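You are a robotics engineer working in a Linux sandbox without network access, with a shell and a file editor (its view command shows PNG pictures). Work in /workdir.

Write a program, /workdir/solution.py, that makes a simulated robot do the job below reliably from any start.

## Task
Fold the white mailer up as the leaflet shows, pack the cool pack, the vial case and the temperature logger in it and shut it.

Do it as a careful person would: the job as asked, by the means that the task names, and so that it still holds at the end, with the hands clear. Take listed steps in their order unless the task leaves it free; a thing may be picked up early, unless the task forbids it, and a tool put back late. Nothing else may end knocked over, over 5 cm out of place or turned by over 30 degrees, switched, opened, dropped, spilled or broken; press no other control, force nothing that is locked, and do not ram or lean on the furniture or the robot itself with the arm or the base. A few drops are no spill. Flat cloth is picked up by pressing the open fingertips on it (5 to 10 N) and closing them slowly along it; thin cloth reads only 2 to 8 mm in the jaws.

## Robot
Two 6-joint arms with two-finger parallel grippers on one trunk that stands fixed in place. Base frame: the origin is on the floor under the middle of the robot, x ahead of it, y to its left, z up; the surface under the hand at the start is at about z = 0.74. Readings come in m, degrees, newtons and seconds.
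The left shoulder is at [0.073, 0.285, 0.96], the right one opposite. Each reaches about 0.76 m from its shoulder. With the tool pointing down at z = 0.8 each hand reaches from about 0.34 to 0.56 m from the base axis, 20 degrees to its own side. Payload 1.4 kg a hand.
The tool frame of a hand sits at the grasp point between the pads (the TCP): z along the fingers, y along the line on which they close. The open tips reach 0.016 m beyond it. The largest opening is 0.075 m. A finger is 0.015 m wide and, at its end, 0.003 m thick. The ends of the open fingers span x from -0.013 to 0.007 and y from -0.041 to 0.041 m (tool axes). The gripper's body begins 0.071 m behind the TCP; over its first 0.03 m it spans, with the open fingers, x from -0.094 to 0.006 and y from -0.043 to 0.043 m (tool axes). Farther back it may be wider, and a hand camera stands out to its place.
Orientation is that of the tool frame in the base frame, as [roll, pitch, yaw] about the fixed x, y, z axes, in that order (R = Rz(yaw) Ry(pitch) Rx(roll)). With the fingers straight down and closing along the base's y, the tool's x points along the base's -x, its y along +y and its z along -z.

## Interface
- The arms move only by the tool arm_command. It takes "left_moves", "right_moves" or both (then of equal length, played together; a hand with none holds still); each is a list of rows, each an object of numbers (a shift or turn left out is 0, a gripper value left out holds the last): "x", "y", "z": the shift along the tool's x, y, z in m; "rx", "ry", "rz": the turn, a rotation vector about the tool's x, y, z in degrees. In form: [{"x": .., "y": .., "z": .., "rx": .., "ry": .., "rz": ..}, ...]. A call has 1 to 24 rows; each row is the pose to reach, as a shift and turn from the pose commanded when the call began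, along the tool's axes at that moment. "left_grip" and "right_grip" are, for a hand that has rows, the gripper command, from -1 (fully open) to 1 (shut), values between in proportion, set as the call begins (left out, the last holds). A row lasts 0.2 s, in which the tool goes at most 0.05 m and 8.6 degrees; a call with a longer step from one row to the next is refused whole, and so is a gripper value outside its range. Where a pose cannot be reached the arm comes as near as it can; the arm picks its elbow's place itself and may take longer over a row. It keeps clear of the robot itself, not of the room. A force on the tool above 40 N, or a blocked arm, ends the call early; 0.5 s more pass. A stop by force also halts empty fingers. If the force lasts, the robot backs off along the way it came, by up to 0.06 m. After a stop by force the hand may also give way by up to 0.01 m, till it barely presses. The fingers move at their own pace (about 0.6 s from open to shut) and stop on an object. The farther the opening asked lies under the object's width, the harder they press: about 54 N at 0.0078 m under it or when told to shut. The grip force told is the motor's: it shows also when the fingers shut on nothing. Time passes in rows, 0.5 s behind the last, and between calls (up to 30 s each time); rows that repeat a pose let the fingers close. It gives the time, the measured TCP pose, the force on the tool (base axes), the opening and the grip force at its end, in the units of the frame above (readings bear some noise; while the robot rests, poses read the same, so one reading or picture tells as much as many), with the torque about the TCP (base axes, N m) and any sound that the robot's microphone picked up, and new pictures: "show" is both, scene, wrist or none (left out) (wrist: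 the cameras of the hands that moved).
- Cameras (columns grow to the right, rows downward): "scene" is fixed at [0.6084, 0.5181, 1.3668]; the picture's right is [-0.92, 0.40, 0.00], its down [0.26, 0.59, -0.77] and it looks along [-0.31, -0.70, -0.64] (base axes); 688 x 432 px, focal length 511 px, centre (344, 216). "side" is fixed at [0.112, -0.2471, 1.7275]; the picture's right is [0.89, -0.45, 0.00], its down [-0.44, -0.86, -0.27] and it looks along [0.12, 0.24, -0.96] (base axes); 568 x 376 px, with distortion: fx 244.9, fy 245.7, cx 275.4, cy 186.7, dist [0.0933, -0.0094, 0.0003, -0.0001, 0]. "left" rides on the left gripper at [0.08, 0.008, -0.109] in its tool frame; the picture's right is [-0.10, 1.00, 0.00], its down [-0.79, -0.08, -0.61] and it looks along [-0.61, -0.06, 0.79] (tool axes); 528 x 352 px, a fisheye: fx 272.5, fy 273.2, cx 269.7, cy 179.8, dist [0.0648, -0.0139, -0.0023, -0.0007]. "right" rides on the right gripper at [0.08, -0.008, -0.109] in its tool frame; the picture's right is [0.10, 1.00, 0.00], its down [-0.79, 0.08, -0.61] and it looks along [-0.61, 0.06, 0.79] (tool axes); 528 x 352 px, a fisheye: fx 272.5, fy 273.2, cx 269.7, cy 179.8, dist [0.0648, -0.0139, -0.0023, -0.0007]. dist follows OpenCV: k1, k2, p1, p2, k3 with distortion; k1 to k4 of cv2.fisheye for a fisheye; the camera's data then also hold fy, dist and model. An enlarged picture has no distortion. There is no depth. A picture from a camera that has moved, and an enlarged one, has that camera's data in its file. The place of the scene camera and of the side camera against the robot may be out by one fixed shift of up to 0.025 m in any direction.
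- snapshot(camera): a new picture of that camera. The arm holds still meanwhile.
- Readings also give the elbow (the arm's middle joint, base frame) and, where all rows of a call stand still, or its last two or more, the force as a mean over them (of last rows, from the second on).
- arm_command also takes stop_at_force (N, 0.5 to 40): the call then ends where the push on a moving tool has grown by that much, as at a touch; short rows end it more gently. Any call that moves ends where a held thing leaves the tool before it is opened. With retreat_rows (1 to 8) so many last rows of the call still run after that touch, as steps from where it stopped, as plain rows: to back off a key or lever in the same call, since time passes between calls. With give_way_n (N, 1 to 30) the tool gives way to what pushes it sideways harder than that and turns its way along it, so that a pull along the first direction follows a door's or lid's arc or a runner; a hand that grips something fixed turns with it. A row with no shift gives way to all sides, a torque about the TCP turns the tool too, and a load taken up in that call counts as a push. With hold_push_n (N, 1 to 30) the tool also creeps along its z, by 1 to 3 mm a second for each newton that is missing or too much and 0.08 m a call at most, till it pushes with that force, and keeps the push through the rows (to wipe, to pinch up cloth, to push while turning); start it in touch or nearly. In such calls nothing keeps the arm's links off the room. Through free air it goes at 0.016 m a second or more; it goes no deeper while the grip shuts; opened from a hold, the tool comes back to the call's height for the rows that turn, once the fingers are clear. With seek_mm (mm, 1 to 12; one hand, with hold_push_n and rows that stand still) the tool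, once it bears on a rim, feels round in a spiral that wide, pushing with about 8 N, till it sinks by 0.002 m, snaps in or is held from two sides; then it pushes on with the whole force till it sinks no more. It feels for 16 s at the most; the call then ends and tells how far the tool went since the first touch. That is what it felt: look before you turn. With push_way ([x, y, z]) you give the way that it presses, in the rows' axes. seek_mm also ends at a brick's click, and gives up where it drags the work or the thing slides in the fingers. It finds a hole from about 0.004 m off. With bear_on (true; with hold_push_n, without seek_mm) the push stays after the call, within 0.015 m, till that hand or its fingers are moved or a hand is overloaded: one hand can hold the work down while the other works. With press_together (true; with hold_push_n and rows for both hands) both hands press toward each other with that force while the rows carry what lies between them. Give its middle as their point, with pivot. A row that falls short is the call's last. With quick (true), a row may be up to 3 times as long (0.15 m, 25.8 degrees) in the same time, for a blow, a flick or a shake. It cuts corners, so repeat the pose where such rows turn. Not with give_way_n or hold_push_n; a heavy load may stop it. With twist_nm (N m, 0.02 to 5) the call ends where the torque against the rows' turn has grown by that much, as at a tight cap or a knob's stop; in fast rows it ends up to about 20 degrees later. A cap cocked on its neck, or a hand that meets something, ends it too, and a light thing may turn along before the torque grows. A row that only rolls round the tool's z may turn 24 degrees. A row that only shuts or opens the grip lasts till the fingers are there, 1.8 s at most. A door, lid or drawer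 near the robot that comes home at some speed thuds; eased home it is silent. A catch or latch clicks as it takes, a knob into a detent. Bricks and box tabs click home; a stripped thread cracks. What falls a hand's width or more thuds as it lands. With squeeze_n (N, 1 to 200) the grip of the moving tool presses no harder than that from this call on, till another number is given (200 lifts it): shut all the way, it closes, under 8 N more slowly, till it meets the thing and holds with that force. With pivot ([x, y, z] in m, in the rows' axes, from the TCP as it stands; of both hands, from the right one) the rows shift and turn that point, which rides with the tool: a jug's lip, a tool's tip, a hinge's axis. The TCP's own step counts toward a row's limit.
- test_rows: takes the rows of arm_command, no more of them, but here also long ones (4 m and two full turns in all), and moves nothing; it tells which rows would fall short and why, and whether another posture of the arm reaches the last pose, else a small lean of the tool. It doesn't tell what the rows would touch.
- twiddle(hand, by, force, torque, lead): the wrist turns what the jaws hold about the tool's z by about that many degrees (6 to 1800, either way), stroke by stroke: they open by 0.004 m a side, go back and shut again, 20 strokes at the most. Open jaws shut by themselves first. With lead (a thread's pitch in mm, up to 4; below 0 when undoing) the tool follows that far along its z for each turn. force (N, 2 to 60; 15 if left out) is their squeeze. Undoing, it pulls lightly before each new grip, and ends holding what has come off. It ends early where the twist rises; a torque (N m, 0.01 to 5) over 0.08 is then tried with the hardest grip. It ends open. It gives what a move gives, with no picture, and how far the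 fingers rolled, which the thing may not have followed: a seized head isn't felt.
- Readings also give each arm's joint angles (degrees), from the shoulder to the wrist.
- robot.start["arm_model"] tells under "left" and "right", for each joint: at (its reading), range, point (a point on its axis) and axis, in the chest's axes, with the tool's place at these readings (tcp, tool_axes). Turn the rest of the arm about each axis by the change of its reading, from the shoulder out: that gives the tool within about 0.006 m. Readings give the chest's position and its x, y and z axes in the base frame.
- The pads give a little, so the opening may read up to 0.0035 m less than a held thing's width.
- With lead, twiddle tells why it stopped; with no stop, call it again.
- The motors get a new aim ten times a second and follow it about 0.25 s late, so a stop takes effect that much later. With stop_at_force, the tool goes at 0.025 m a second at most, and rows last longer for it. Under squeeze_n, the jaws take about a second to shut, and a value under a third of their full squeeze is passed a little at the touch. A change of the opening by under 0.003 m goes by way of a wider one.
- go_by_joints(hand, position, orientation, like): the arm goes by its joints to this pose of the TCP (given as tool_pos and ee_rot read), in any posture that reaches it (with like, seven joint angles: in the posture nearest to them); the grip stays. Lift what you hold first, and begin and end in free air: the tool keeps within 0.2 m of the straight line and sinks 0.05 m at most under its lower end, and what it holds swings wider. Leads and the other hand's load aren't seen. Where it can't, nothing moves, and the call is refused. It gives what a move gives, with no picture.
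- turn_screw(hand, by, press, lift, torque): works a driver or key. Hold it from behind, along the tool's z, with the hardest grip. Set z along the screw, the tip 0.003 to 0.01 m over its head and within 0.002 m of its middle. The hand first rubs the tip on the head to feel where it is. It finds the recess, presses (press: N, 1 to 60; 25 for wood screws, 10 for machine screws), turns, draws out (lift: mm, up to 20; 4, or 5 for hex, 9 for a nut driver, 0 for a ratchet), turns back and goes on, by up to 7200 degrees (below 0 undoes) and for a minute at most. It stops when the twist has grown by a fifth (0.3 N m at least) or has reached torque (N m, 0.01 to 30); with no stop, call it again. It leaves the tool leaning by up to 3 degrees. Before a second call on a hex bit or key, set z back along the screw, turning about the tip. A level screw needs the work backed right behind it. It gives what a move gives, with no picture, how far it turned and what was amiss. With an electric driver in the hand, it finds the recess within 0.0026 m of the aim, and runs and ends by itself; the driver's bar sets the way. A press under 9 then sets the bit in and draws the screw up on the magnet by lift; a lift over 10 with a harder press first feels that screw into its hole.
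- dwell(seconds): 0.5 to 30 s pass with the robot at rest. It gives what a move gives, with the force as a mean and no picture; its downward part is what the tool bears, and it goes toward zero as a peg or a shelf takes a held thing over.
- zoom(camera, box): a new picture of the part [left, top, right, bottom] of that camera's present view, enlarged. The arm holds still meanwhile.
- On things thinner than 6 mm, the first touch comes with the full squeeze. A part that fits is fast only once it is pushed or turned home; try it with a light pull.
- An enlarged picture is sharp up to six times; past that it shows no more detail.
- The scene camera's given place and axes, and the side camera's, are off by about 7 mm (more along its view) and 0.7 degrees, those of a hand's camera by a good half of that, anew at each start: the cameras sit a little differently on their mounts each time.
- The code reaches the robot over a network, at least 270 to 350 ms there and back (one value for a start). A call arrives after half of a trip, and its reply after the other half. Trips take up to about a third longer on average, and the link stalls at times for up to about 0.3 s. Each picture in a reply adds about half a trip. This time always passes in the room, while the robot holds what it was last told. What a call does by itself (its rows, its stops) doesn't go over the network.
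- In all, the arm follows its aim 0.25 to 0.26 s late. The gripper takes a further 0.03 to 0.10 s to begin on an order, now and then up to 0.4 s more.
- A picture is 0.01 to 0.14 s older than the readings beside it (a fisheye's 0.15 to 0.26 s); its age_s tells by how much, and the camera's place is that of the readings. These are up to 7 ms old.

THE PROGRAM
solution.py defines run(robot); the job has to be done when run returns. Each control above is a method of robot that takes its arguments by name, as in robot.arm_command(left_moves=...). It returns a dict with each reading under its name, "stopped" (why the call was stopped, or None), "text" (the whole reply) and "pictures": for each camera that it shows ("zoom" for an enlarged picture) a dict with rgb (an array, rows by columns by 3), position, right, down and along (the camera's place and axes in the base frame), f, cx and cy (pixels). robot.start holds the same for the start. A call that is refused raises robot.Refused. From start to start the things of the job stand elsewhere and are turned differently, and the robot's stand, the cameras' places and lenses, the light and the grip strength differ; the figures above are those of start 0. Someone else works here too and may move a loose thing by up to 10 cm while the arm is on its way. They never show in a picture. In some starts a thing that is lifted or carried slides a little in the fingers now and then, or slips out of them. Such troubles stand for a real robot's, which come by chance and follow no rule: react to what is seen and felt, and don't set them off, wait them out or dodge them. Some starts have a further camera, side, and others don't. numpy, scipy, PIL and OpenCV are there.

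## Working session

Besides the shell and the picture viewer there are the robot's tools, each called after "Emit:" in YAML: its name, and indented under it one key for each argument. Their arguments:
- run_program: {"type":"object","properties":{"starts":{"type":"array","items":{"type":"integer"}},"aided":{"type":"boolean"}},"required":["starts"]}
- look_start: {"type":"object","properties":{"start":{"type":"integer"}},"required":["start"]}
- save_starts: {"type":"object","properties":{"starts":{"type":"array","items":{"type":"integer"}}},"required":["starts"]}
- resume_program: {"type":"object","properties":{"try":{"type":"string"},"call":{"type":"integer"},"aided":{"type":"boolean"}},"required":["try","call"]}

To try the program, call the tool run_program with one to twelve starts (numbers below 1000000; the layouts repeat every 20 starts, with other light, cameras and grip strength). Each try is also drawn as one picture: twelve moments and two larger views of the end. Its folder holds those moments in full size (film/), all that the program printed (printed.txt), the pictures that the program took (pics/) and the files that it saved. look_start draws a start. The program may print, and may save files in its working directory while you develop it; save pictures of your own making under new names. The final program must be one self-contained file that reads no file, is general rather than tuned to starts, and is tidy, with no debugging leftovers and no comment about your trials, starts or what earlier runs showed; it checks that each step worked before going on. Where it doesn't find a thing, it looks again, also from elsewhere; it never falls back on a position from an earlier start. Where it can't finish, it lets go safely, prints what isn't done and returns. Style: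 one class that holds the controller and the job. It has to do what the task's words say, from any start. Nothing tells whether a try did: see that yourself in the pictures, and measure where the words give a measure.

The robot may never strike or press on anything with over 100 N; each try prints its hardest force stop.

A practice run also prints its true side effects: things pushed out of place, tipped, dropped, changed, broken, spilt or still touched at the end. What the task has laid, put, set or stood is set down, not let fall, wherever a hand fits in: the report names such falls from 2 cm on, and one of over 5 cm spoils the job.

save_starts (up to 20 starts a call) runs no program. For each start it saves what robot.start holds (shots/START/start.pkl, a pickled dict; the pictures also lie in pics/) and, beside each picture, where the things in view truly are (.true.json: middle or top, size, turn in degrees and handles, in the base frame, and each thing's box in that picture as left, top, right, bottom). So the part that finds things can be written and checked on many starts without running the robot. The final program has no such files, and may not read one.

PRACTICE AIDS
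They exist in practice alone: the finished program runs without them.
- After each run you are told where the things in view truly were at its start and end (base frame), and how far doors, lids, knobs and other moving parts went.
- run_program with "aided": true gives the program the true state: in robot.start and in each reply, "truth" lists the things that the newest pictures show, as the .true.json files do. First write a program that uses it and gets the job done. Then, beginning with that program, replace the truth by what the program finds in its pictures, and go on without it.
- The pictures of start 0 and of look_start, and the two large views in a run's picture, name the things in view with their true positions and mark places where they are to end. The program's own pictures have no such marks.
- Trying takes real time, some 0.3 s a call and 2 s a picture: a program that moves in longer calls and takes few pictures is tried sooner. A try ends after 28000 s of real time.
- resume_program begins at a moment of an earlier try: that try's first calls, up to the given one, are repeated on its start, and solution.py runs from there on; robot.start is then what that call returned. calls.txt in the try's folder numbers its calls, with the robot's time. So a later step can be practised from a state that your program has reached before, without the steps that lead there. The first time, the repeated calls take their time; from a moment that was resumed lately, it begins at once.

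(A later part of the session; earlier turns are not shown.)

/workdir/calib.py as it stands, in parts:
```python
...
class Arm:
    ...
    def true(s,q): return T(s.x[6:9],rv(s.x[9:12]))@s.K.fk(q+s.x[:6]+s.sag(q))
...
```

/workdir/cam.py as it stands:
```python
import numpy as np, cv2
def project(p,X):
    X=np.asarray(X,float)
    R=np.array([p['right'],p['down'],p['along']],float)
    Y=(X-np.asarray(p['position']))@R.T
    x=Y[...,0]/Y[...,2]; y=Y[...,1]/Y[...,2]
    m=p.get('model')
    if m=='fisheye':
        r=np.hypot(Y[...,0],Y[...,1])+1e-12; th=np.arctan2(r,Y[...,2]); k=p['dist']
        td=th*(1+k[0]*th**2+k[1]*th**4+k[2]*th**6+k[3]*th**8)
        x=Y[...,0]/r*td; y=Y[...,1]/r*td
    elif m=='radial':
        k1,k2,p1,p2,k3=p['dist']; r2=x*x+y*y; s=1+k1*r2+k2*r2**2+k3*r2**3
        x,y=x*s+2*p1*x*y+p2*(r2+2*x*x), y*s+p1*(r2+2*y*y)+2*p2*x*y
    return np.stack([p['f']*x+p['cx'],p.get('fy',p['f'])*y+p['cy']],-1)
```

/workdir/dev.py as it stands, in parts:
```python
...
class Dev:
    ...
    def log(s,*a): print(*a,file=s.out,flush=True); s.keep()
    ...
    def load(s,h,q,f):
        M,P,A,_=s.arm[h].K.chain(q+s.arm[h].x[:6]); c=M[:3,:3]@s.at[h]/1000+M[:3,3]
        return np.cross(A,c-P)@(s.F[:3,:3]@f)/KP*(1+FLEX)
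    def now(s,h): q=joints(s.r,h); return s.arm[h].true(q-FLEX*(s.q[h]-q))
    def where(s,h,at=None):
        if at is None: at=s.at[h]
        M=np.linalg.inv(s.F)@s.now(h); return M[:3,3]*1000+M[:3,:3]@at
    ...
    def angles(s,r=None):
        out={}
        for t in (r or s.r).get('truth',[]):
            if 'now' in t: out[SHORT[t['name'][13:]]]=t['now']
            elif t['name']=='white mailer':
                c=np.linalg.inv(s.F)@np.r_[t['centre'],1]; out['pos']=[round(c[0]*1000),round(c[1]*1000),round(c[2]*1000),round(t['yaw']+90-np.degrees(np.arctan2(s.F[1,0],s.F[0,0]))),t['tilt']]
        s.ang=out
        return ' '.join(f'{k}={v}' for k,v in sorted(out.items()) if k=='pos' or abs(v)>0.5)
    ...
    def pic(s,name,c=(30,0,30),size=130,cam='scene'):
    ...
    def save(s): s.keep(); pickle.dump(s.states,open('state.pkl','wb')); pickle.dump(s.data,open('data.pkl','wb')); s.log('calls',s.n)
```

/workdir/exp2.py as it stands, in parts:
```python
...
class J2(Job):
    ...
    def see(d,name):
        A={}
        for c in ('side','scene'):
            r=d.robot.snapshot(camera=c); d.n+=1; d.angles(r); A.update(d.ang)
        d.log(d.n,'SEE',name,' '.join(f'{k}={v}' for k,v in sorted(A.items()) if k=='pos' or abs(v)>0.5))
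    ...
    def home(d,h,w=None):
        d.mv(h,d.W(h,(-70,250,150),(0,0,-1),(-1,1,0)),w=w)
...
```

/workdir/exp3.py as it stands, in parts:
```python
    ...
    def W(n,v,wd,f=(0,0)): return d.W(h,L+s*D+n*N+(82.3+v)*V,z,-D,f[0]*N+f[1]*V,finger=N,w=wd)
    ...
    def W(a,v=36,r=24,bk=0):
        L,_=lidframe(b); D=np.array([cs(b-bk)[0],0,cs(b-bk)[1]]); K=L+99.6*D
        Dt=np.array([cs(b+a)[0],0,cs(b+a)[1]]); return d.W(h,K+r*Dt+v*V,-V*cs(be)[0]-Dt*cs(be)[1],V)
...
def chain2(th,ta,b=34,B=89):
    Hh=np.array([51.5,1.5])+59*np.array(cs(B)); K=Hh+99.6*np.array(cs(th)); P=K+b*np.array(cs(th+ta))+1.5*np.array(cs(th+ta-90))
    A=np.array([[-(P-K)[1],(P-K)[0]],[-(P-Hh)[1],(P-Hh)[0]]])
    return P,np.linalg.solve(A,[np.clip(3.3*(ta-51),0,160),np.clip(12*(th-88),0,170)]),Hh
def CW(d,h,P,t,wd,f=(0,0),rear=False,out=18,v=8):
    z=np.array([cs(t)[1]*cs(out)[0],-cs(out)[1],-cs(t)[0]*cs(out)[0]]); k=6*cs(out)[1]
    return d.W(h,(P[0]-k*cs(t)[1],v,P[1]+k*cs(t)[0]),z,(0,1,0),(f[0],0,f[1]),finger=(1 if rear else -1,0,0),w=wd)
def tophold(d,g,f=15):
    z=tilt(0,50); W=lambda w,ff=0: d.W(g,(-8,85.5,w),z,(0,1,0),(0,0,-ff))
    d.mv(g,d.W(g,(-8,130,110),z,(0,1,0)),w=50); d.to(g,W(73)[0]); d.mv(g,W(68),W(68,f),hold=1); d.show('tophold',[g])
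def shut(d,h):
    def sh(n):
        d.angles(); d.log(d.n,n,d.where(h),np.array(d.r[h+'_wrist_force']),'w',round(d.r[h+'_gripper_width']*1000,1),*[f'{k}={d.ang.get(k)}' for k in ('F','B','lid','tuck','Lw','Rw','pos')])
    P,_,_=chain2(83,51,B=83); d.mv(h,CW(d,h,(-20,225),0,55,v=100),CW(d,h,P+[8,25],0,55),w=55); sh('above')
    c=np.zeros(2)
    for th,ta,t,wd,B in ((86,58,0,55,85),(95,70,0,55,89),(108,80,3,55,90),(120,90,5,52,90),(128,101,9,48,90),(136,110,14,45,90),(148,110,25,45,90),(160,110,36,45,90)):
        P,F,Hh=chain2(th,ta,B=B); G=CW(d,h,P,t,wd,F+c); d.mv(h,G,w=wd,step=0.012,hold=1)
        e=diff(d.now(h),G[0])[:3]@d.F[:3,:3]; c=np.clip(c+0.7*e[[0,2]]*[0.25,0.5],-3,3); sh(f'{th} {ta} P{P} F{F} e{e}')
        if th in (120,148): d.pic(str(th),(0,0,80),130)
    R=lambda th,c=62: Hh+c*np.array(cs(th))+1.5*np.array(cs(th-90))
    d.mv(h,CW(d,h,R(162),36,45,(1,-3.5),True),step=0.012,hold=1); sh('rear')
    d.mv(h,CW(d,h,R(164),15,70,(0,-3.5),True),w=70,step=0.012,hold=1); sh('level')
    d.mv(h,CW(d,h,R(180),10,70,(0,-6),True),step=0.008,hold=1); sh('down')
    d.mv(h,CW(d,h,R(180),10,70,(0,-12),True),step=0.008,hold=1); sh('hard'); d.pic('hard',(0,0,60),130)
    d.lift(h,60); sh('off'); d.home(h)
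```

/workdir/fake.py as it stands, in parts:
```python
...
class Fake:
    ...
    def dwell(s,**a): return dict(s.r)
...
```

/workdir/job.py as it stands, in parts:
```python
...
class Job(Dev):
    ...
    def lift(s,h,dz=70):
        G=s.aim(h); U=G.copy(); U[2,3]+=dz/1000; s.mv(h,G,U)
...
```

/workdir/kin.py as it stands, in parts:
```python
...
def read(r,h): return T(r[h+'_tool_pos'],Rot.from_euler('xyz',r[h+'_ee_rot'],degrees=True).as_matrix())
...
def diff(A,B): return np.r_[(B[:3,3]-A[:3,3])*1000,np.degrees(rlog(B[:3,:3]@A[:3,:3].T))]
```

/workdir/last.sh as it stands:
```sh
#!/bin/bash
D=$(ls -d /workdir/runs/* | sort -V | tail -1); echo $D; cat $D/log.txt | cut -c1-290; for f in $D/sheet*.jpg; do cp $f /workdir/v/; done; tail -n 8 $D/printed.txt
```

View /workdir/v/sheet0.jpg

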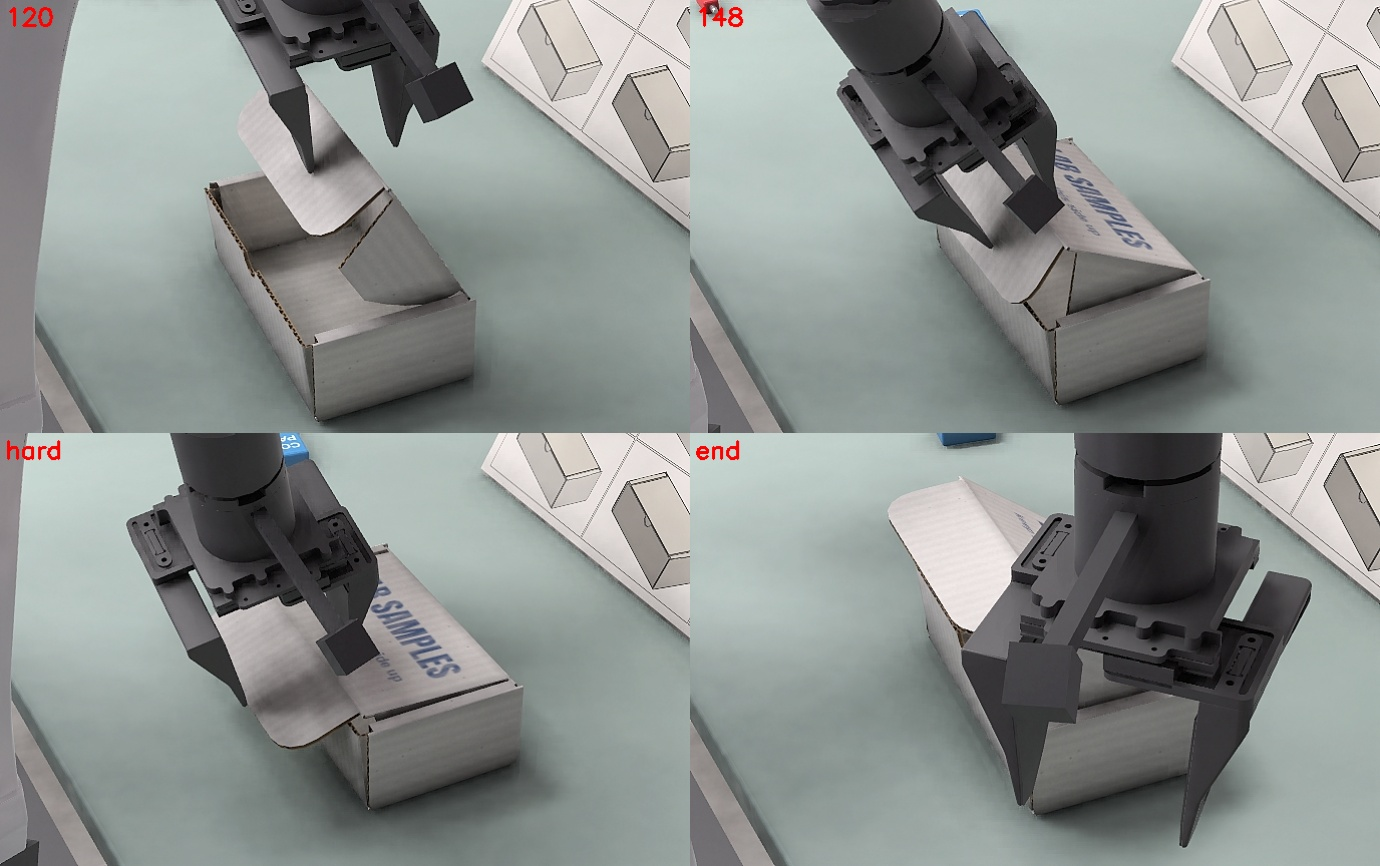

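```bash
cd /workdir
python3 - <<'EOF'
s=open('exp3.py').read()
s=s.replace("CW(d,h,(-20,225),0,55,v=100),CW(d,h,P+[8,25],0,55),w=55)","CW(d,h,(-20,215),10,55,v=120),CW(d,h,P+[4,20],16,55,v=20),w=55)")
s=s.replace("((86,58,0,55,85),(95,70,0,55,89),(108,80,3,55,90),(120,90,5,52,90)","((86,58,12,55,85),(95,70,7,55,89),(108,80,5,55,90),(120,90,5,52,90)")
s=s.replace("if th in (120,148)","if th in (148,)")
open('exp3.py','w').write(s)
EOF
cat > solution.py <<'EOF'
import sys; sys.path.insert(0,'/workdir')
from exp3 import *
def run(robot):
    d=J2(robot,state=('046_start9',297))
    tophold(d,'left'); shut(d,'right'); d.lift('left',60); d.mv('left',d.W('left',(-100,330,150),(0,0,-1),(-1,1,0)))
    d.see('lid'); d.pic('end',(0,0,50),120); robot.dwell(seconds=20); d.n+=1; d.see('later')
    d.save()
EOF
python3 fake.py
```

```text
calls 325
```

Emit:
resume_program:
  try: "runs/046_start9"
  call: 297
  aided: true

```text
start 9: the program ran to its end; ended at 674 s after 29 calls; force stops 0; side effects: none; picture: runs/048_start9/film.png
truly, at the start (base frame, m): white mailer middle [0.355, 0.002, 0.741], turned -94.0 degrees; cool pack middle [0.512, 0.362, 0.748], turned 169.0 degrees; white mailer inside top [0.359, 0.002, 0.743], turned -94.0 degrees; vial case middle [0.294, -0.297, 0.749], turned 171.0 degrees; temperature logger middle [0.497, -0.34, 0.748], turned 153.0 degrees; white mailer left front ear middle [0.284, 0.12, 0.741], turned to -0.0 degrees (shut 90.0, open 0.0); white mailer left outer wall middle [0.364, 0.125, 0.741], turned to -0.0 degrees (shut 90.0, open 0.0); white mailer left wall top middle [0.367, 0.157, 0.741], turned to -0.0 degrees (shut 90.0, open 0.0); white mailer left inner wall middle [0.369, 0.189,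 0.741], turned to -0.0 degrees (shut 90.0, open 0.0); white mailer front wall middle [0.275, 0.008, 0.741], turned to 0.0 degrees (shut 90.0, open 0.0); white mailer right wall top middle [0.344, -0.153, 0.741], turned to -0.0 degrees (shut 90.0, open 0.0); white mailer right inner wall middle [0.342, -0.185, 0.741], turned to -0.0 degrees (shut 90.0, open 0.0); white mailer right outer wall middle [0.346, -0.121, 0.741], turned to -0.0 degrees (shut 90.0, open 0.0); white mailer right front ear middle [0.268, -0.104, 0.741], turned to -0.0 degrees (shut 90.0, open 0.0); white mailer left back ear middle [0.443, 0.108, 0.741], turned to 0.0 degrees (shut 90.0, open 0.0); white mailer right back ear middle [0.427, -0.116, 0.741], turned to 0.0 degrees (shut 90.0, open 0.0)
truly, at the end (base frame, m): white mailer middle [0.39, -0.007, 0.741], turned -97.0 degrees; cool pack middle [0.512, 0.362, 0.748], turned 169.0 degrees; vial case middle [0.294, -0.297, 0.749], turned 171.0 degrees; temperature logger middle [0.497, -0.34, 0.748], turned 153.0 degrees; white mailer right lid wing middle [0.387, -0.089, 0.835], turned to 90.2 degrees (shut 90.0, open 0.0); white mailer right wall top middle [0.378, -0.096, 0.801], turned to 81.3 degrees (shut 90.0, open 0.0); white mailer right front ear middle [0.346, -0.092, 0.772], turned to 89.4 degrees (shut 90.0, open 0.0); white mailer right outer wall middle [0.378, -0.099, 0.771], turned to 89.6 degrees (shut 90.0, open 0.0); white mailer right inner wall middle [0.379, -0.092, 0.773], turned to 97.9 degrees (shut 90.0, open 0.0); white mailer tuck flap middle [0.368, -0.004, 0.887], turned to 65.6 degrees (shut 90.0, open 0.0); red plug middle [0.34, 0.54, 0.747], turned -90.0 degrees; yellow plug middle [0.262, 0.54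, 0.747], turned -90.0 degrees; white mailer lid middle [0.416, -0.01, 0.845], turned to 26.4 degrees (shut 90.0, open 0.0); blue plug middle [0.418, 0.54, 0.747], turned -90.0 degrees; white mailer front wall middle [0.335, 0.0, 0.771], turned to 83.2 degrees (shut 90.0, open 0.0); white mailer left lid wing middle [0.408, 0.074, 0.835], turned to 90.0 degrees (shut 90.0, open 0.0)
truly, parts that move: white mailer left front ear turns from 90 (shut) to 0 (open) degrees: -0 at the start, -0 to 89.4 on the way, 89.4 at the end; white mailer left outer wall turns from 90 (shut) to 0 (open) degrees: -0 at the start, -0 to 89.7 on the way, 89.5 at the end; white mailer left wall top turns from 90 (shut) to 0 (open) degrees: -0 at the start, -0 to 86.6 on the way, 86.5 at the end; white mailer left inner wall turns from 90 (shut) to 0 (open) degrees: -0 at the start, -0 to 92.7 on the way, 92.7 at the end; white mailer front wall turns from 90 (shut) to 0 (open) degrees: 0 at the start, 0 to 84.4 on the way, 83.2 at the end; white mailer right wall top turns from 90 (shut) to 0 (open) degrees: -0 at the start, -0 to 82.1 on the way, 81.3 at the end; white mailer right inner wall turns from 90 (shut) to 0 (open) degrees: -0 at the start, -0 to 97.9 on the way, 97.9 at the end; white mailer right outer wall turns from 90 (shut) to 0 (open) degrees: -0 at the start, -0 to 89.6 on the way, 89.6 at the end
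```

```bash
cd /workdir; ./last.sh | sed -E 's/ (L|R)(fe|be|o|t|i)=[-0-9.]+//g' | cut -c1-220
```

```text
/workdir/runs/048_start9
301 tophold | l [-8.5 86.  68.8] e[-0.5  0.6  0.8] f[ 0.2 -0.3 15.8] | B=83.1 F=84.4 Lw=87.4 Rw=90.3 lid=-0.7 pos=[0, 0, 2, 0, 0] tuck=50.8
302 above [ 50.7 -22.2 205.8] [-5.2 -3.5 -1.6] w 55.3 F=84.4 B=83.1 lid=-0.8 tuck=50.8 Lw=87.4 Rw=90.3 pos=[0, 0, 2, 0, 0]
303 86 58 P[ 37.  180.8] F[ 0.2 -1. ] e[-4.   3.4 -5.1] [ 41.1 -11.4 187.1] [-0.1 -0.1  2. ] w 55.3 F=84.4 B=83.1 lid=1.5 tuck=56.7 Lw=87.4 Rw=90.3 pos=[0, 0, 2, 0, 0]
304 95 70 P[ 11.4 170. ] F[-0.  -1.9] e[0.1 2.1 2.7] [ 11.  -10.3 169. ] [0.5 0.  2.6] w 55.3 F=84.4 B=86.6 lid=10.0 tuck=74.0 Lw=87.4 Rw=90.3 pos=[0, 0, 1, 0, 0]
305 108 80 P[-13.2 152. ] F[ 0.1 -2.8] e[1.6 1.9 3.4] [-15.1 -10.2 150.6] [1.5 0.5 4.2] w 55.3 F=84.4 B=91.3 lid=17.4 tuck=85.4 Lw=91.2 Rw=90.3 pos=[0, 0, 1, 0, 0]
306 120 90 P[-28.5 131.1] F[ 1.5 -3.5] e[-2.   3.   0.2] [-26.7 -11.4 132.6] [0.4 0.7 4.5] w 52.1 F=84.4 B=91.3 lid=27.1 tuck=95.8 Lw=91.0 Rw=90.3 pos=[0, 0, 1, 0, 0]
307 128 101 P[-33.3 114.3] F[ 2.9 -3.8] e[-0.4  4.4  0.2] [-33.2 -12.6 115.9] [1.4 0.9 2.7] w 48.3 F=84.4 B=91.3 lid=36.8 tuck=103.7 Lw=91.0 Rw=90.3 pos=[0, 0, 1, 0, 0]
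308 136 110 P[-35.3  99.2] F[ 3.5 -3.5] e[-10.3   2.   -3. ] [-24.6  -9.8 103.2] [-0.5  0.5  2.4] w 45.1 F=84.4 B=91.3 lid=29.5 tuck=123.8 Lw=90.6 Rw=90.3 pos=[0, 0, 1, 0, 0]
309 148 110 P[-41.5  80.3] F[ 4.2 -2.7] e[-9.2  0.1 -6.2] [-32.3  -8.   87.8] [-0.2  1.6  4.3] w 45.3 F=84.4 B=91.3 lid=41.0 tuck=124.2 Lw=90.8 Rw=90.3 pos=[0, 0, 1, 0, 0]
310 PIC 148 B=91.3 F=84.4 Lw=90.8 Rw=90.3 lid=41.3 pos=[0, 0, 1, 0, 0] tuck=124.3
311 160 110 P[-43.6  60.6] F[ 4.6 -1.8] e[-6.2  0.  -6. ] [-37.9  -7.9  67.9] [-2.6 -1.1  6.3] w 45.6 F=84.4 B=None lid=56.4 tuck=121.9 Lw=91.1 Rw=90.3 pos=[0, 0, 1, 0, 0]
312 rear [-5.9 -9.2 85.5] [-1.8 -0.6  4.7] w 45.6 F=84.4 B=None lid=66.5 tuck=116.1 Lw=91.3 Rw=90.3 pos=[0, 0, 1, 0, 0]
313 level [12.5 -6.7 97.7] [ 0.4 -3.8  6.4] w 73.3 F=83.1 B=None lid=43.2 tuck=77.1 Lw=90.0 Rw=90.3 pos=[-1, 0, 1, -1, 0]
314 down [22.3 -6.4 97.3] [-1.1 -3.1 12. ] w 68.6 F=83.1 B=91.3 lid=37.1 tuck=91.4 Lw=90.0 Rw=90.2 pos=[-1, 0, 1, -1, 0]
  NOTE ['stopped in row 2 (right hand): the held thing left the tool; the commanded pose is now the measured one']
  STOP stopped in row 2 (right hand): the held thing left the tool; the commanded pose is now the measured one
315 hard [26.2 -6.2 97.1] [ 0.8 -1.   1.3] w 67.8 F=83.1 B=91.3 lid=33.4 tuck=73.1 Lw=90.5 Rw=90.2 pos=[0, -2, 1, -1, 0]
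316 PIC hard B=91.3 F=83.1 Lw=90.0 Rw=90.2 lid=33.8 pos=[0, -2, 1, -1, 0] tuck=70.8
317 off [ 21.4  -8.3 146.1] [-2.2 -1.5 -0.8] w 70.0 F=83.2 B=91.3 lid=26.4 tuck=65.6 Lw=90.0 Rw=90.2 pos=[-1, -3, 1, -1, 0]
322 SEE lid F=83.2 Rw=90.2 lid=26.4 pos=[-1, -3, 1, -1, 0] tuck=65.6
323 PIC end F=83.2 Lw=90.0 Rw=90.2 lid=26.4 pos=[-1, -3, 1, -1, 0] tuck=65.6
326 SEE later F=83.2 Lw=90.0 Rw=90.2 lid=26.4 pos=[-1, -3, 1, -1, 0] tuck=65.6
calls 326
```

View /workdir/v/sheet0.jpg

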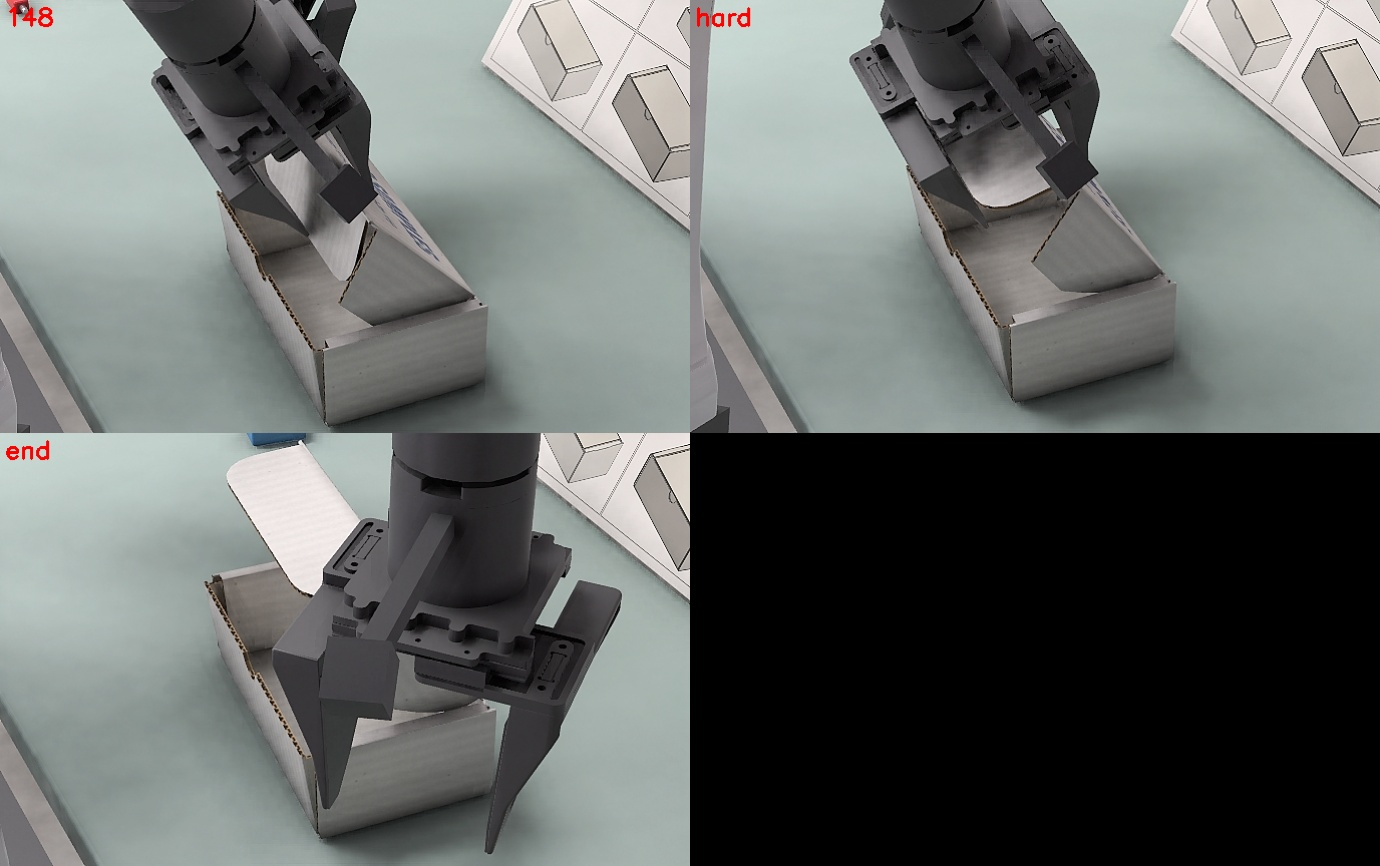

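```bash
cd /workdir
cat >> exp3.py <<'EOF'
def cage(th,ta,b,t,B=90.5):
    Hh=np.array([51.5,1.5])+59*np.array(cs(B)); D=np.array(cs(th)); K=Hh+99.6*D; nf=np.array(cs(th+ta-90)); nr=np.array(cs(th-90)); P=K+b*np.array(cs(th+ta))+1.5*nf
    y=np.array(cs(t)); wd=(1.5-(P-Hh)@nr)/(y@nr); c=(P+wd*y-Hh)@D
    Nf=np.clip(3.3*(ta-51),0,160)/b; Nr=max(0,(170-Nf*(b+99.6*cs(ta)[0]))/c)
    return P,wd,-Nf*nf-Nr*nr,P+wd*y
def shut(d,h):
    def sh(n):
        d.angles(); d.log(d.n,n,d.where(h),np.array(d.r[h+'_wrist_force']),'w',round(d.r[h+'_gripper_width']*1000,1),*[f'{k}={d.ang.get(k)}' for k in ('F','B','lid','tuck','pos')])
    P,_,_=chain2(83,51,B=83); d.mv(h,CW(d,h,(-20,215),10,50,v=120),CW(d,h,P+[4,20],16,50,v=20),w=50); sh('above')
    c=np.zeros(2)
    def step(n,P,t,wd,F,rear=False):
        nonlocal c
        G=CW(d,h,P,t,wd,F+c,rear); d.mv(h,G,w=wd,step=0.012,hold=1)
        e=diff(d.now(h),G[0])[:3]@d.F[:3,:3]; c=np.clip(c+0.7*e[[0,2]]*[0.25,0.4],-3,3); sh(f'{n} P{P} wd{wd:.1f} F{F} e{e}')
    for th,ta,t,wd,B in ((86,58,12,50,85),(95,68,7,50,89),(108,76,3,50,90),(120,84,0,50,90)):
        P,F,Hh=chain2(th,ta,B=B); step(f'{th} {ta}',P,t,wd,F)
    for th,ta,b,t in ((130,90,34,0),(137,99,32,5),(143,107,30,10),(149,111,29,15),(156,109,27,19),(163,105,25,22)):
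        P,wd,F,Rr=cage(th,ta,b,t); step(f'{th} {ta}',P,t,wd,F)
    d.pic('in',(0,0,80),130)
    R=lambda th,c=(Rr-Hh)@cs(163): Hh+c*np.array(cs(th))+1.5*np.array(cs(th-90))
    c*=0; d.mv(h,CW(d,h,R(166),0,wd,(0,-4.5),True),step=0.012,hold=1); sh('level')
    d.mv(h,CW(d,h,R(166),0,72,(0,-4.5),True),w=72,step=0.012,hold=1); sh('open')
    d.mv(h,CW(d,h,R(180),5,72,(0,-6),True),step=0.008,hold=1); sh('down')
    d.mv(h,CW(d,h,R(180),5,72,(0,-12),True),step=0.008,hold=1); sh('hard'); d.pic('hard',(0,0,60),130)
    d.lift(h,60); sh('off'); d.home(h)
EOF
python3 fake.py; grep -E "^3[01]" /tmp/fk/log.txt | cut -c1-60
```

```text
calls 327
300 tophold | l [-44.5 122.6  15.5] e[-31.7  38.1 -50. ] f[-
301 above [ 51.7 -20.  206.2] [-0.3 -0.3 -0.1] w 75.2 F=None
302 86 58 P[ 37.  180.8] wd50.0 F[ 0.2 -1. ] e[0.5 1.6 3.7] 
303 95 68 P[ 11.8 171.1] wd50.0 F[-0.1 -1.7] e[1.1 1.1 2.5] 
304 108 76 P[-13.3 154.3] wd50.0 F[-0.1 -2.4] e[-0.5  0.9  2
305 120 84 P[-30.  134.3] wd50.0 F[ 1. -3.] e[-8.6 -0.3  0.3
306 130 90 P[-40.  116.1] wd46.3 F[ 2.  -3.3] e[-4.3  0.6  1
307 137 99 P[-41.  102.7] wd44.9 F[ 3.2 -3.8] e[-6.9  0.4  0
308 143 107 P[-40.2  92.8] wd41.9 F[ 3.4 -3.9] e[-1.4  1.6  
309 149 111 P[-40.9  83.5] wd40.5 F[ 3.7 -3.8] e[-3.   1.2  
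310 156 109 P[-43.9  74.2] wd40.3 F[ 4.6 -3.5] e[-8.8 -0.5 -
311 163 105 P[-46.6  64.7] wd41.4 F[ 5.6 -2.9] e[-13.2  -0.2
312 PIC in 
313 level [-19.6 -19.1  64.5] [-0.3 -0.3 -0.1] w 75.2 F=None
314 open [-21.3 -20.   63.8] [-0.3 -0.3 -0.1] w 75.2 F=None 
315 down [-30.4 -26.   42.6] [-0.3 -0.3 -0.1] w 75.2 F=None 
316 hard [-50.1 -45.   24.2] [-0.3 -0.3 -0.1] w 75.2 F=None 
317 PIC hard 
318 off [-11.6  -8.1 123.8] [-0.3 -0.3 -0.1] w 75.2 F=None B
```

Emit:
resume_program:
  try: "runs/046_start9"
  call: 297
  aided: true

```text
start 9: the program ran to its end; ended at 679 s after 32 calls; force stops 0; side effects: none; picture: runs/049_start9/film.png
truly, at the start (base frame, m): white mailer middle [0.355, 0.002, 0.741], turned -94.0 degrees; cool pack middle [0.512, 0.362, 0.748], turned 169.0 degrees; white mailer inside top [0.359, 0.002, 0.743], turned -94.0 degrees; vial case middle [0.294, -0.297, 0.749], turned 171.0 degrees; temperature logger middle [0.497, -0.34, 0.748], turned 153.0 degrees; white mailer left front ear middle [0.284, 0.12, 0.741], turned to -0.0 degrees (shut 90.0, open 0.0); white mailer left outer wall middle [0.364, 0.125, 0.741], turned to -0.0 degrees (shut 90.0, open 0.0); white mailer left wall top middle [0.367, 0.157, 0.741], turned to -0.0 degrees (shut 90.0, open 0.0); white mailer left inner wall middle [0.369, 0.189, 0.741], turned to -0.0 degrees (shut 90.0, open 0.0); white mailer front wall middle [0.275, 0.008, 0.741], turned to 0.0 degrees (shut 90.0, open 0.0); white mailer right wall top middle [0.344, -0.153, 0.741], turned to -0.0 degrees (shut 90.0, open 0.0); white mailer right inner wall middle [0.342, -0.185, 0.741], turned to -0.0 degrees (shut 90.0, open 0.0); white mailer right outer wall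 middle [0.346, -0.121, 0.741], turned to -0.0 degrees (shut 90.0, open 0.0); white mailer right front ear middle [0.268, -0.104, 0.741], turned to -0.0 degrees (shut 90.0, open 0.0); white mailer left back ear middle [0.443, 0.108, 0.741], turned to 0.0 degrees (shut 90.0, open 0.0); white mailer right back ear middle [0.427, -0.116, 0.741], turned to 0.0 degrees (shut 90.0, open 0.0)
truly, at the end (base frame, m): white mailer middle [0.388, -0.008, 0.741], turned -96.0 degrees; cool pack middle [0.512, 0.362, 0.748], turned 169.0 degrees; vial case middle [0.294, -0.297, 0.749], turned 171.0 degrees; temperature logger middle [0.497, -0.34, 0.748], turned 153.0 degrees; white mailer right wall top middle [0.379, -0.098, 0.801], turned to 81.4 degrees (shut 90.0, open 0.0); white mailer right front ear middle [0.347, -0.095, 0.772], turned to 89.4 degrees (shut 90.0, open 0.0); white mailer right outer wall middle [0.379, -0.101, 0.771], turned to 89.6 degrees (shut 90.0, open 0.0); white mailer right inner wall middle [0.379, -0.094, 0.773], turned to 97.8 degrees (shut 90.0, open 0.0); white mailer right lid wing middle [0.381, -0.09, 0.777], turned to 90.2 degrees (shut 90.0, open 0.0); red plug middle [0.34, 0.54, 0.747], turned -90.0 degrees; yellow plug middle [0.262, 0.54, 0.747], turned -90.0 degrees; white mailer lid middle [0.388, -0.008, 0.798], turned to 91.4 degrees (shut 90.0, open 0.0); blue plug middle [0.418, 0.54, 0.747], turned -90.0 degrees; white mailer left wall top middle [0.398, 0.082, 0.801], turned to 86.6 degrees (shut 90.0, open 0.0); white mailer front wall middle [0.333, -0.003, 0.771], turned to 83.1 degrees (shut 90.0, open 0.0); white mailer tuck flap middle [0.339, -0.003, 0.77], turned to 88.0 degrees (shut 90.0, open 0.0)
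truly, parts that move: white mailer left front ear turns from 90 (shut) to 0 (open) degrees: -0 at the start, -0 to 89.4 on the way, 89.4 at the end; white mailer left outer wall turns from 90 (shut) to 0 (open) degrees: -0 at the start, -0 to 89.6 on the way, 89.5 at the end; white mailer left wall top turns from 90 (shut) to 0 (open) degrees: -0 at the start, -0 to 86.6 on the way, 86.6 at the end; white mailer left inner wall turns from 90 (shut) to 0 (open) degrees: -0 at the start, -0 to 92.7 on the way, 92.7 at the end; white mailer front wall turns from 90 (shut) to 0 (open) degrees: 0 at the start, 0 to 84.4 on the way, 83.1 at the end; white mailer right wall top turns from 90 (shut) to 0 (open) degrees: -0 at the start, -0 to 82.1 on the way, 81.4 at the end; white mailer right inner wall turns from 90 (shut) to 0 (open) degrees: -0 at the start, -0 to 97.8 on the way, 97.8 at the end; white mailer right outer wall turns from 90 (shut) to 0 (open) degrees: -0 at the start, -0 to 89.6 on the way, 89.6 at the end
```

```bash
cd /workdir; ./last.sh | sed -E 's/ (L|R)(fe|be|o|t|i)=[-0-9.]+//g' | cut -c1-220
```

```text
/workdir/runs/049_start9
302 tophold | l [-8.9 85.7 68.6] e[-0.8  0.2  0.6] f[ 0.4  0.7 16.5] | B=83.1 F=84.4 Lw=87.1 Rw=90.3 lid=-0.8 pos=[0, 0, 2, 0, 0] tuck=50.8
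303 above [ 51.6 -19.1 208.2] [ 0.8 -0.5 -0.8] w 50.3 F=84.4 B=83.1 lid=-0.8 tuck=50.8 pos=[0, 0, 2, 0, 0]
304 86 58 P[ 37.  180.8] wd50.0 F[ 0.2 -1. ] e[-3.9  2.9 -5.9] [ 41.  -10.7 188. ] [ 0.8 -0.3  1.4] w 50.3 F=84.4 B=83.1 lid=1.2 tuck=55.8 pos=[0, 0, 2, 0, 0]
305 95 68 P[ 11.8 171.1] wd50.0 F[-0.1 -1.7] e[2.7 1.  2.8] [  8.7  -9.2 170.2] [1.3 0.4 3.3] w 50.3 F=84.4 B=87.3 lid=9.5 tuck=72.8 pos=[0, 0, 1, 0, 0]
306 108 76 P[-13.3 154.3] wd50.0 F[-0.1 -2.4] e[-1.1  1.3  3.3] [-12.2  -9.5 152.8] [1.7 0.9 3.8] w 49.9 F=84.4 B=91.3 lid=14.9 tuck=85.1 pos=[0, 0, 1, 0, 0]
307 120 84 P[-30.  134.3] wd50.0 F[ 1. -3.] e[-2.9  1.6 -2.3] [-26.8  -9.7 138. ] [0.9 0.3 3.2] w 49.9 F=84.4 B=91.3 lid=25.4 tuck=90.2 pos=[0, 0, 1, 0, 0]
308 130 90 P[-40.  116.1] wd46.3 F[ 2.  -3.3] e[0.2 2.3 2.2] [-40.2 -10.4 115.7] [0.4 1.3 3.8] w 46.3 F=84.4 B=91.3 lid=39.2 tuck=94.0 pos=[0, 0, 1, 0, 0]
309 137 99 P[-41.  102.7] wd44.9 F[ 3.2 -3.8] e[-1.7  3.4  0.7] [-39.3 -11.6 103.7] [-0.1 -0.3  4.6] w 43.4 F=84.4 B=91.3 lid=44.5 tuck=105.3 pos=[0, -1, 1, 0, 0]
310 143 107 P[-40.2  92.8] wd41.9 F[ 3.4 -3.9] e[-1.4  3.6 -1.1] [-39.  -11.8  95.5] [-0.7  0.3  4.7] w 42.0 F=84.4 B=91.3 lid=48.5 tuck=110.9 pos=[0, -1, 1, 0, 0]
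  NOTE ['stopped in row 2 (right hand): the held thing left the tool; the commanded pose is now the measured one']
  STOP stopped in row 2 (right hand): the held thing left the tool; the commanded pose is now the measured one
311 149 111 P[-40.9  83.5] wd40.5 F[ 3.7 -3.8] e[ -3.1   1.7 -10.2] [-38.7  -9.9  95.8] [-2.4 -1.9  2.5] w 44.2 F=84.4 B=None lid=48.5 tuck=106.8 pos=[3, -1, 1, 0, 0]
312 156 109 P[-43.9  74.2] wd40.3 F[ 4.6 -3.5] e[-9.2  2.5  4.1] [-34.7 -10.6  71.5] [-1.2 -0.1  3.3] w 39.7 F=84.4 B=None lid=68.4 tuck=106.6 pos=[12, -1, 1, 1, 0]
313 163 105 P[-46.6  64.7] wd41.4 F[ 5.6 -2.9] e[-11.2   2.7   2.7] [-35.5 -10.7  63.3] [0.8 0.5 1.4] w 40.6 F=83.4 B=None lid=74.3 tuck=103.6 pos=[14, -2, 1, 1, 0]
314 PIC in F=83.2 Lw=90.0 Rw=90.2 lid=73.8 pos=[15, -2, 1, 1, 0] tuck=98.0
  NOTE ['stopped in row 4 (right hand): the held thing left the tool; the commanded pose is now the measured one']
  STOP stopped in row 4 (right hand): the held thing left the tool; the commanded pose is now the measured one
315 level [ 4.4 -9.9 80.1] [1.8 2.5 0.6] w 41.5 F=83.2 B=None lid=74.2 tuck=98.0 pos=[16, -1, 1, 1, 0]
316 open [ -7.  -12.2  76.6] [-2.1 -2.5  4.6] w 72.6 F=83.1 B=None lid=77.0 tuck=97.0 pos=[2, -2, 1, 0, 0]
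317 down [-13.9 -14.4  61.2] [1.7 0.9 8.4] w 72.1 F=83.1 B=None lid=91.4 tuck=88.0 pos=[-3, -4, 1, 0, 0]
318 hard [-14.5 -14.2  60.4] [ 1.2  0.9 13.1] w 72.6 F=83.1 B=None lid=91.4 tuck=88.0 pos=[-3, -4, 1, 0, 0]
319 PIC hard F=83.1 Lw=90.0 Rw=90.2 lid=91.4 pos=[-3, -4, 1, 0, 0] tuck=88.0
320 off [-11.7 -10.9 118.9] [-0.5 -1.1 -0.7] w 72.6 F=83.1 B=None lid=91.4 tuck=88.0 pos=[-3, -4, 1, 0, 0]
325 SEE lid F=83.1 Rw=90.2 lid=91.4 pos=[-3, -4, 1, 0, 0] tuck=88.0
326 PIC end F=83.1 Rw=90.2 lid=91.4 pos=[-3, -4, 1, 0, 0] tuck=88.0
329 SEE later F=83.1 Rw=90.2 lid=91.4 pos=[-3, -4, 1, 0, 0] tuck=88.0
calls 329
```

View /workdir/v/sheet0.jpg

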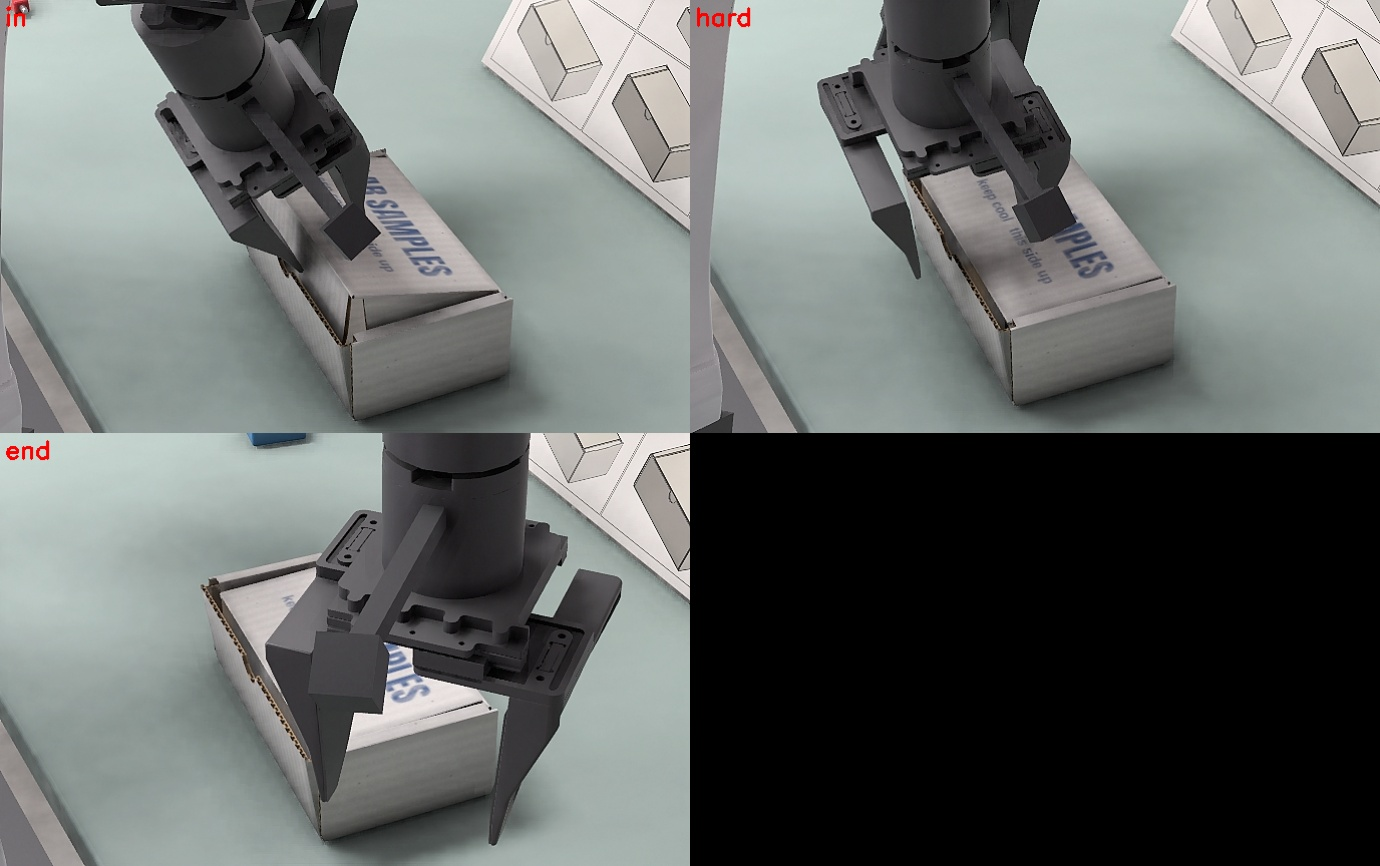

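```bash
cd /workdir; cat top.py; python3 -c "
import json,glob
for f in glob.glob('shots/8/*scene*.true.json')+glob.glob('shots/8/pics/*scene*.true.json'):
    for t in json.load(open(f)) if isinstance(json.load(open(f)),list) else json.load(open(f))['things']: print(t)
" | cut -c1-260 | grep -v "white mailer [lrfbt]"; ls shots/8 shots/8/pics v | head -80
```

```text
import pickle,json,numpy as np,cv2
from cam import *
P=json.load(open('poses.json'))
tiles=[]
for i in range(20):
    d=pickle.load(open(f'shots/{i}/start.pkl','rb'))
    p=d['pictures']['scene']
    S=0.0035
    xs=np.arange(0.95,0.05,-S); ys=np.arange(0.6,-0.6,-S)
    X,Y=np.meshgrid(xs,ys,indexing='ij')
    q=project(p,np.stack([X,Y,0*X+0.74],-1)).astype(np.float32)
    w=cv2.remap(p['rgb'],q[...,0],q[...,1],cv2.INTER_LINEAR)[:,:,::-1].copy()
    for x in np.arange(0.1,0.95,0.1): cv2.line(w,(0,int((0.95-x)/S)),(8,int((0.95-x)/S)),(0,255,255),1)
    for s in (0.3,-0.3): cv2.circle(w,(int((0.6-s)/S),int((0.95-0.06)/S)),4,(0,0,255),-1)
    cv2.putText(w,str(i),(12,20),0,0.7,(0,255,255),2)
    tiles.append(w)
    print(i,list(d['pictures']),d['left_tool_pos'],d['right_tool_pos'],d['chest position'],p['position'],p['f'],p.get('model'),p['rgb'].shape,d['pictures']['left']['f'])
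cv2.imwrite('v/top.png',np.vstack([np.hstack(tiles[k:k+4]) for k in range(0,20,4)]))
{'name': 'white mailer', 'centre': [0.47, -0.135, 0.741], 'size': [0.186, 0.103, 0.003], 'yaw': -84.0, 'tilt': 0, 'foot_top_z': [0.74, 0.743], 'box': [333, 226, 401, 307]}
{'name': 'cool pack', 'centre': [0.577, 0.156, 0.748], 'size': [0.044, 0.072, 0.017], 'yaw': -59.0, 'tilt': 0, 'foot_top_z': [0.74, 0.757], 'box': [228, 368, 281, 410]}
{'name': 'white mailer inside', 'top': [0.474, -0.135, 0.743], 'size': [0.142, 0.076], 'yaw': -84.0}
{'name': 'vial case', 'centre': [0.673, -0.313, 0.749], 'size': [0.036, 0.07, 0.018], 'yaw': 69.0, 'tilt': 0, 'foot_top_z': [0.74, 0.758], 'box': [282, 174, 316, 198]}
{'name': 'temperature logger', 'centre': [0.668, -0.401, 0.748], 'size': [0.028, 0.058, 0.016], 'yaw': -25.0, 'tilt': 0, 'foot_top_z': [0.74, 0.756], 'box': [301, 153, 326, 173]}
shots/8:
pics
start.pkl

shots/8/pics:
000_left.json
000_left.png
000_left.true.json
000_right.json
000_right.png
000_right.true.json
000_scene.json
000_scene.png
000_scene.true.json
000_side.json
000_side.png
000_side.true.json

v:
a.png
leafA.png
leafB.png
plan.png
rect.png
scene_0.png
scene_12.png
scene_16.png
scene_4.png
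scene_8.png
sheet0.jpg
side_0.png
side_12.png
side_16.png
side_4.png
side_8.png
top.png
```

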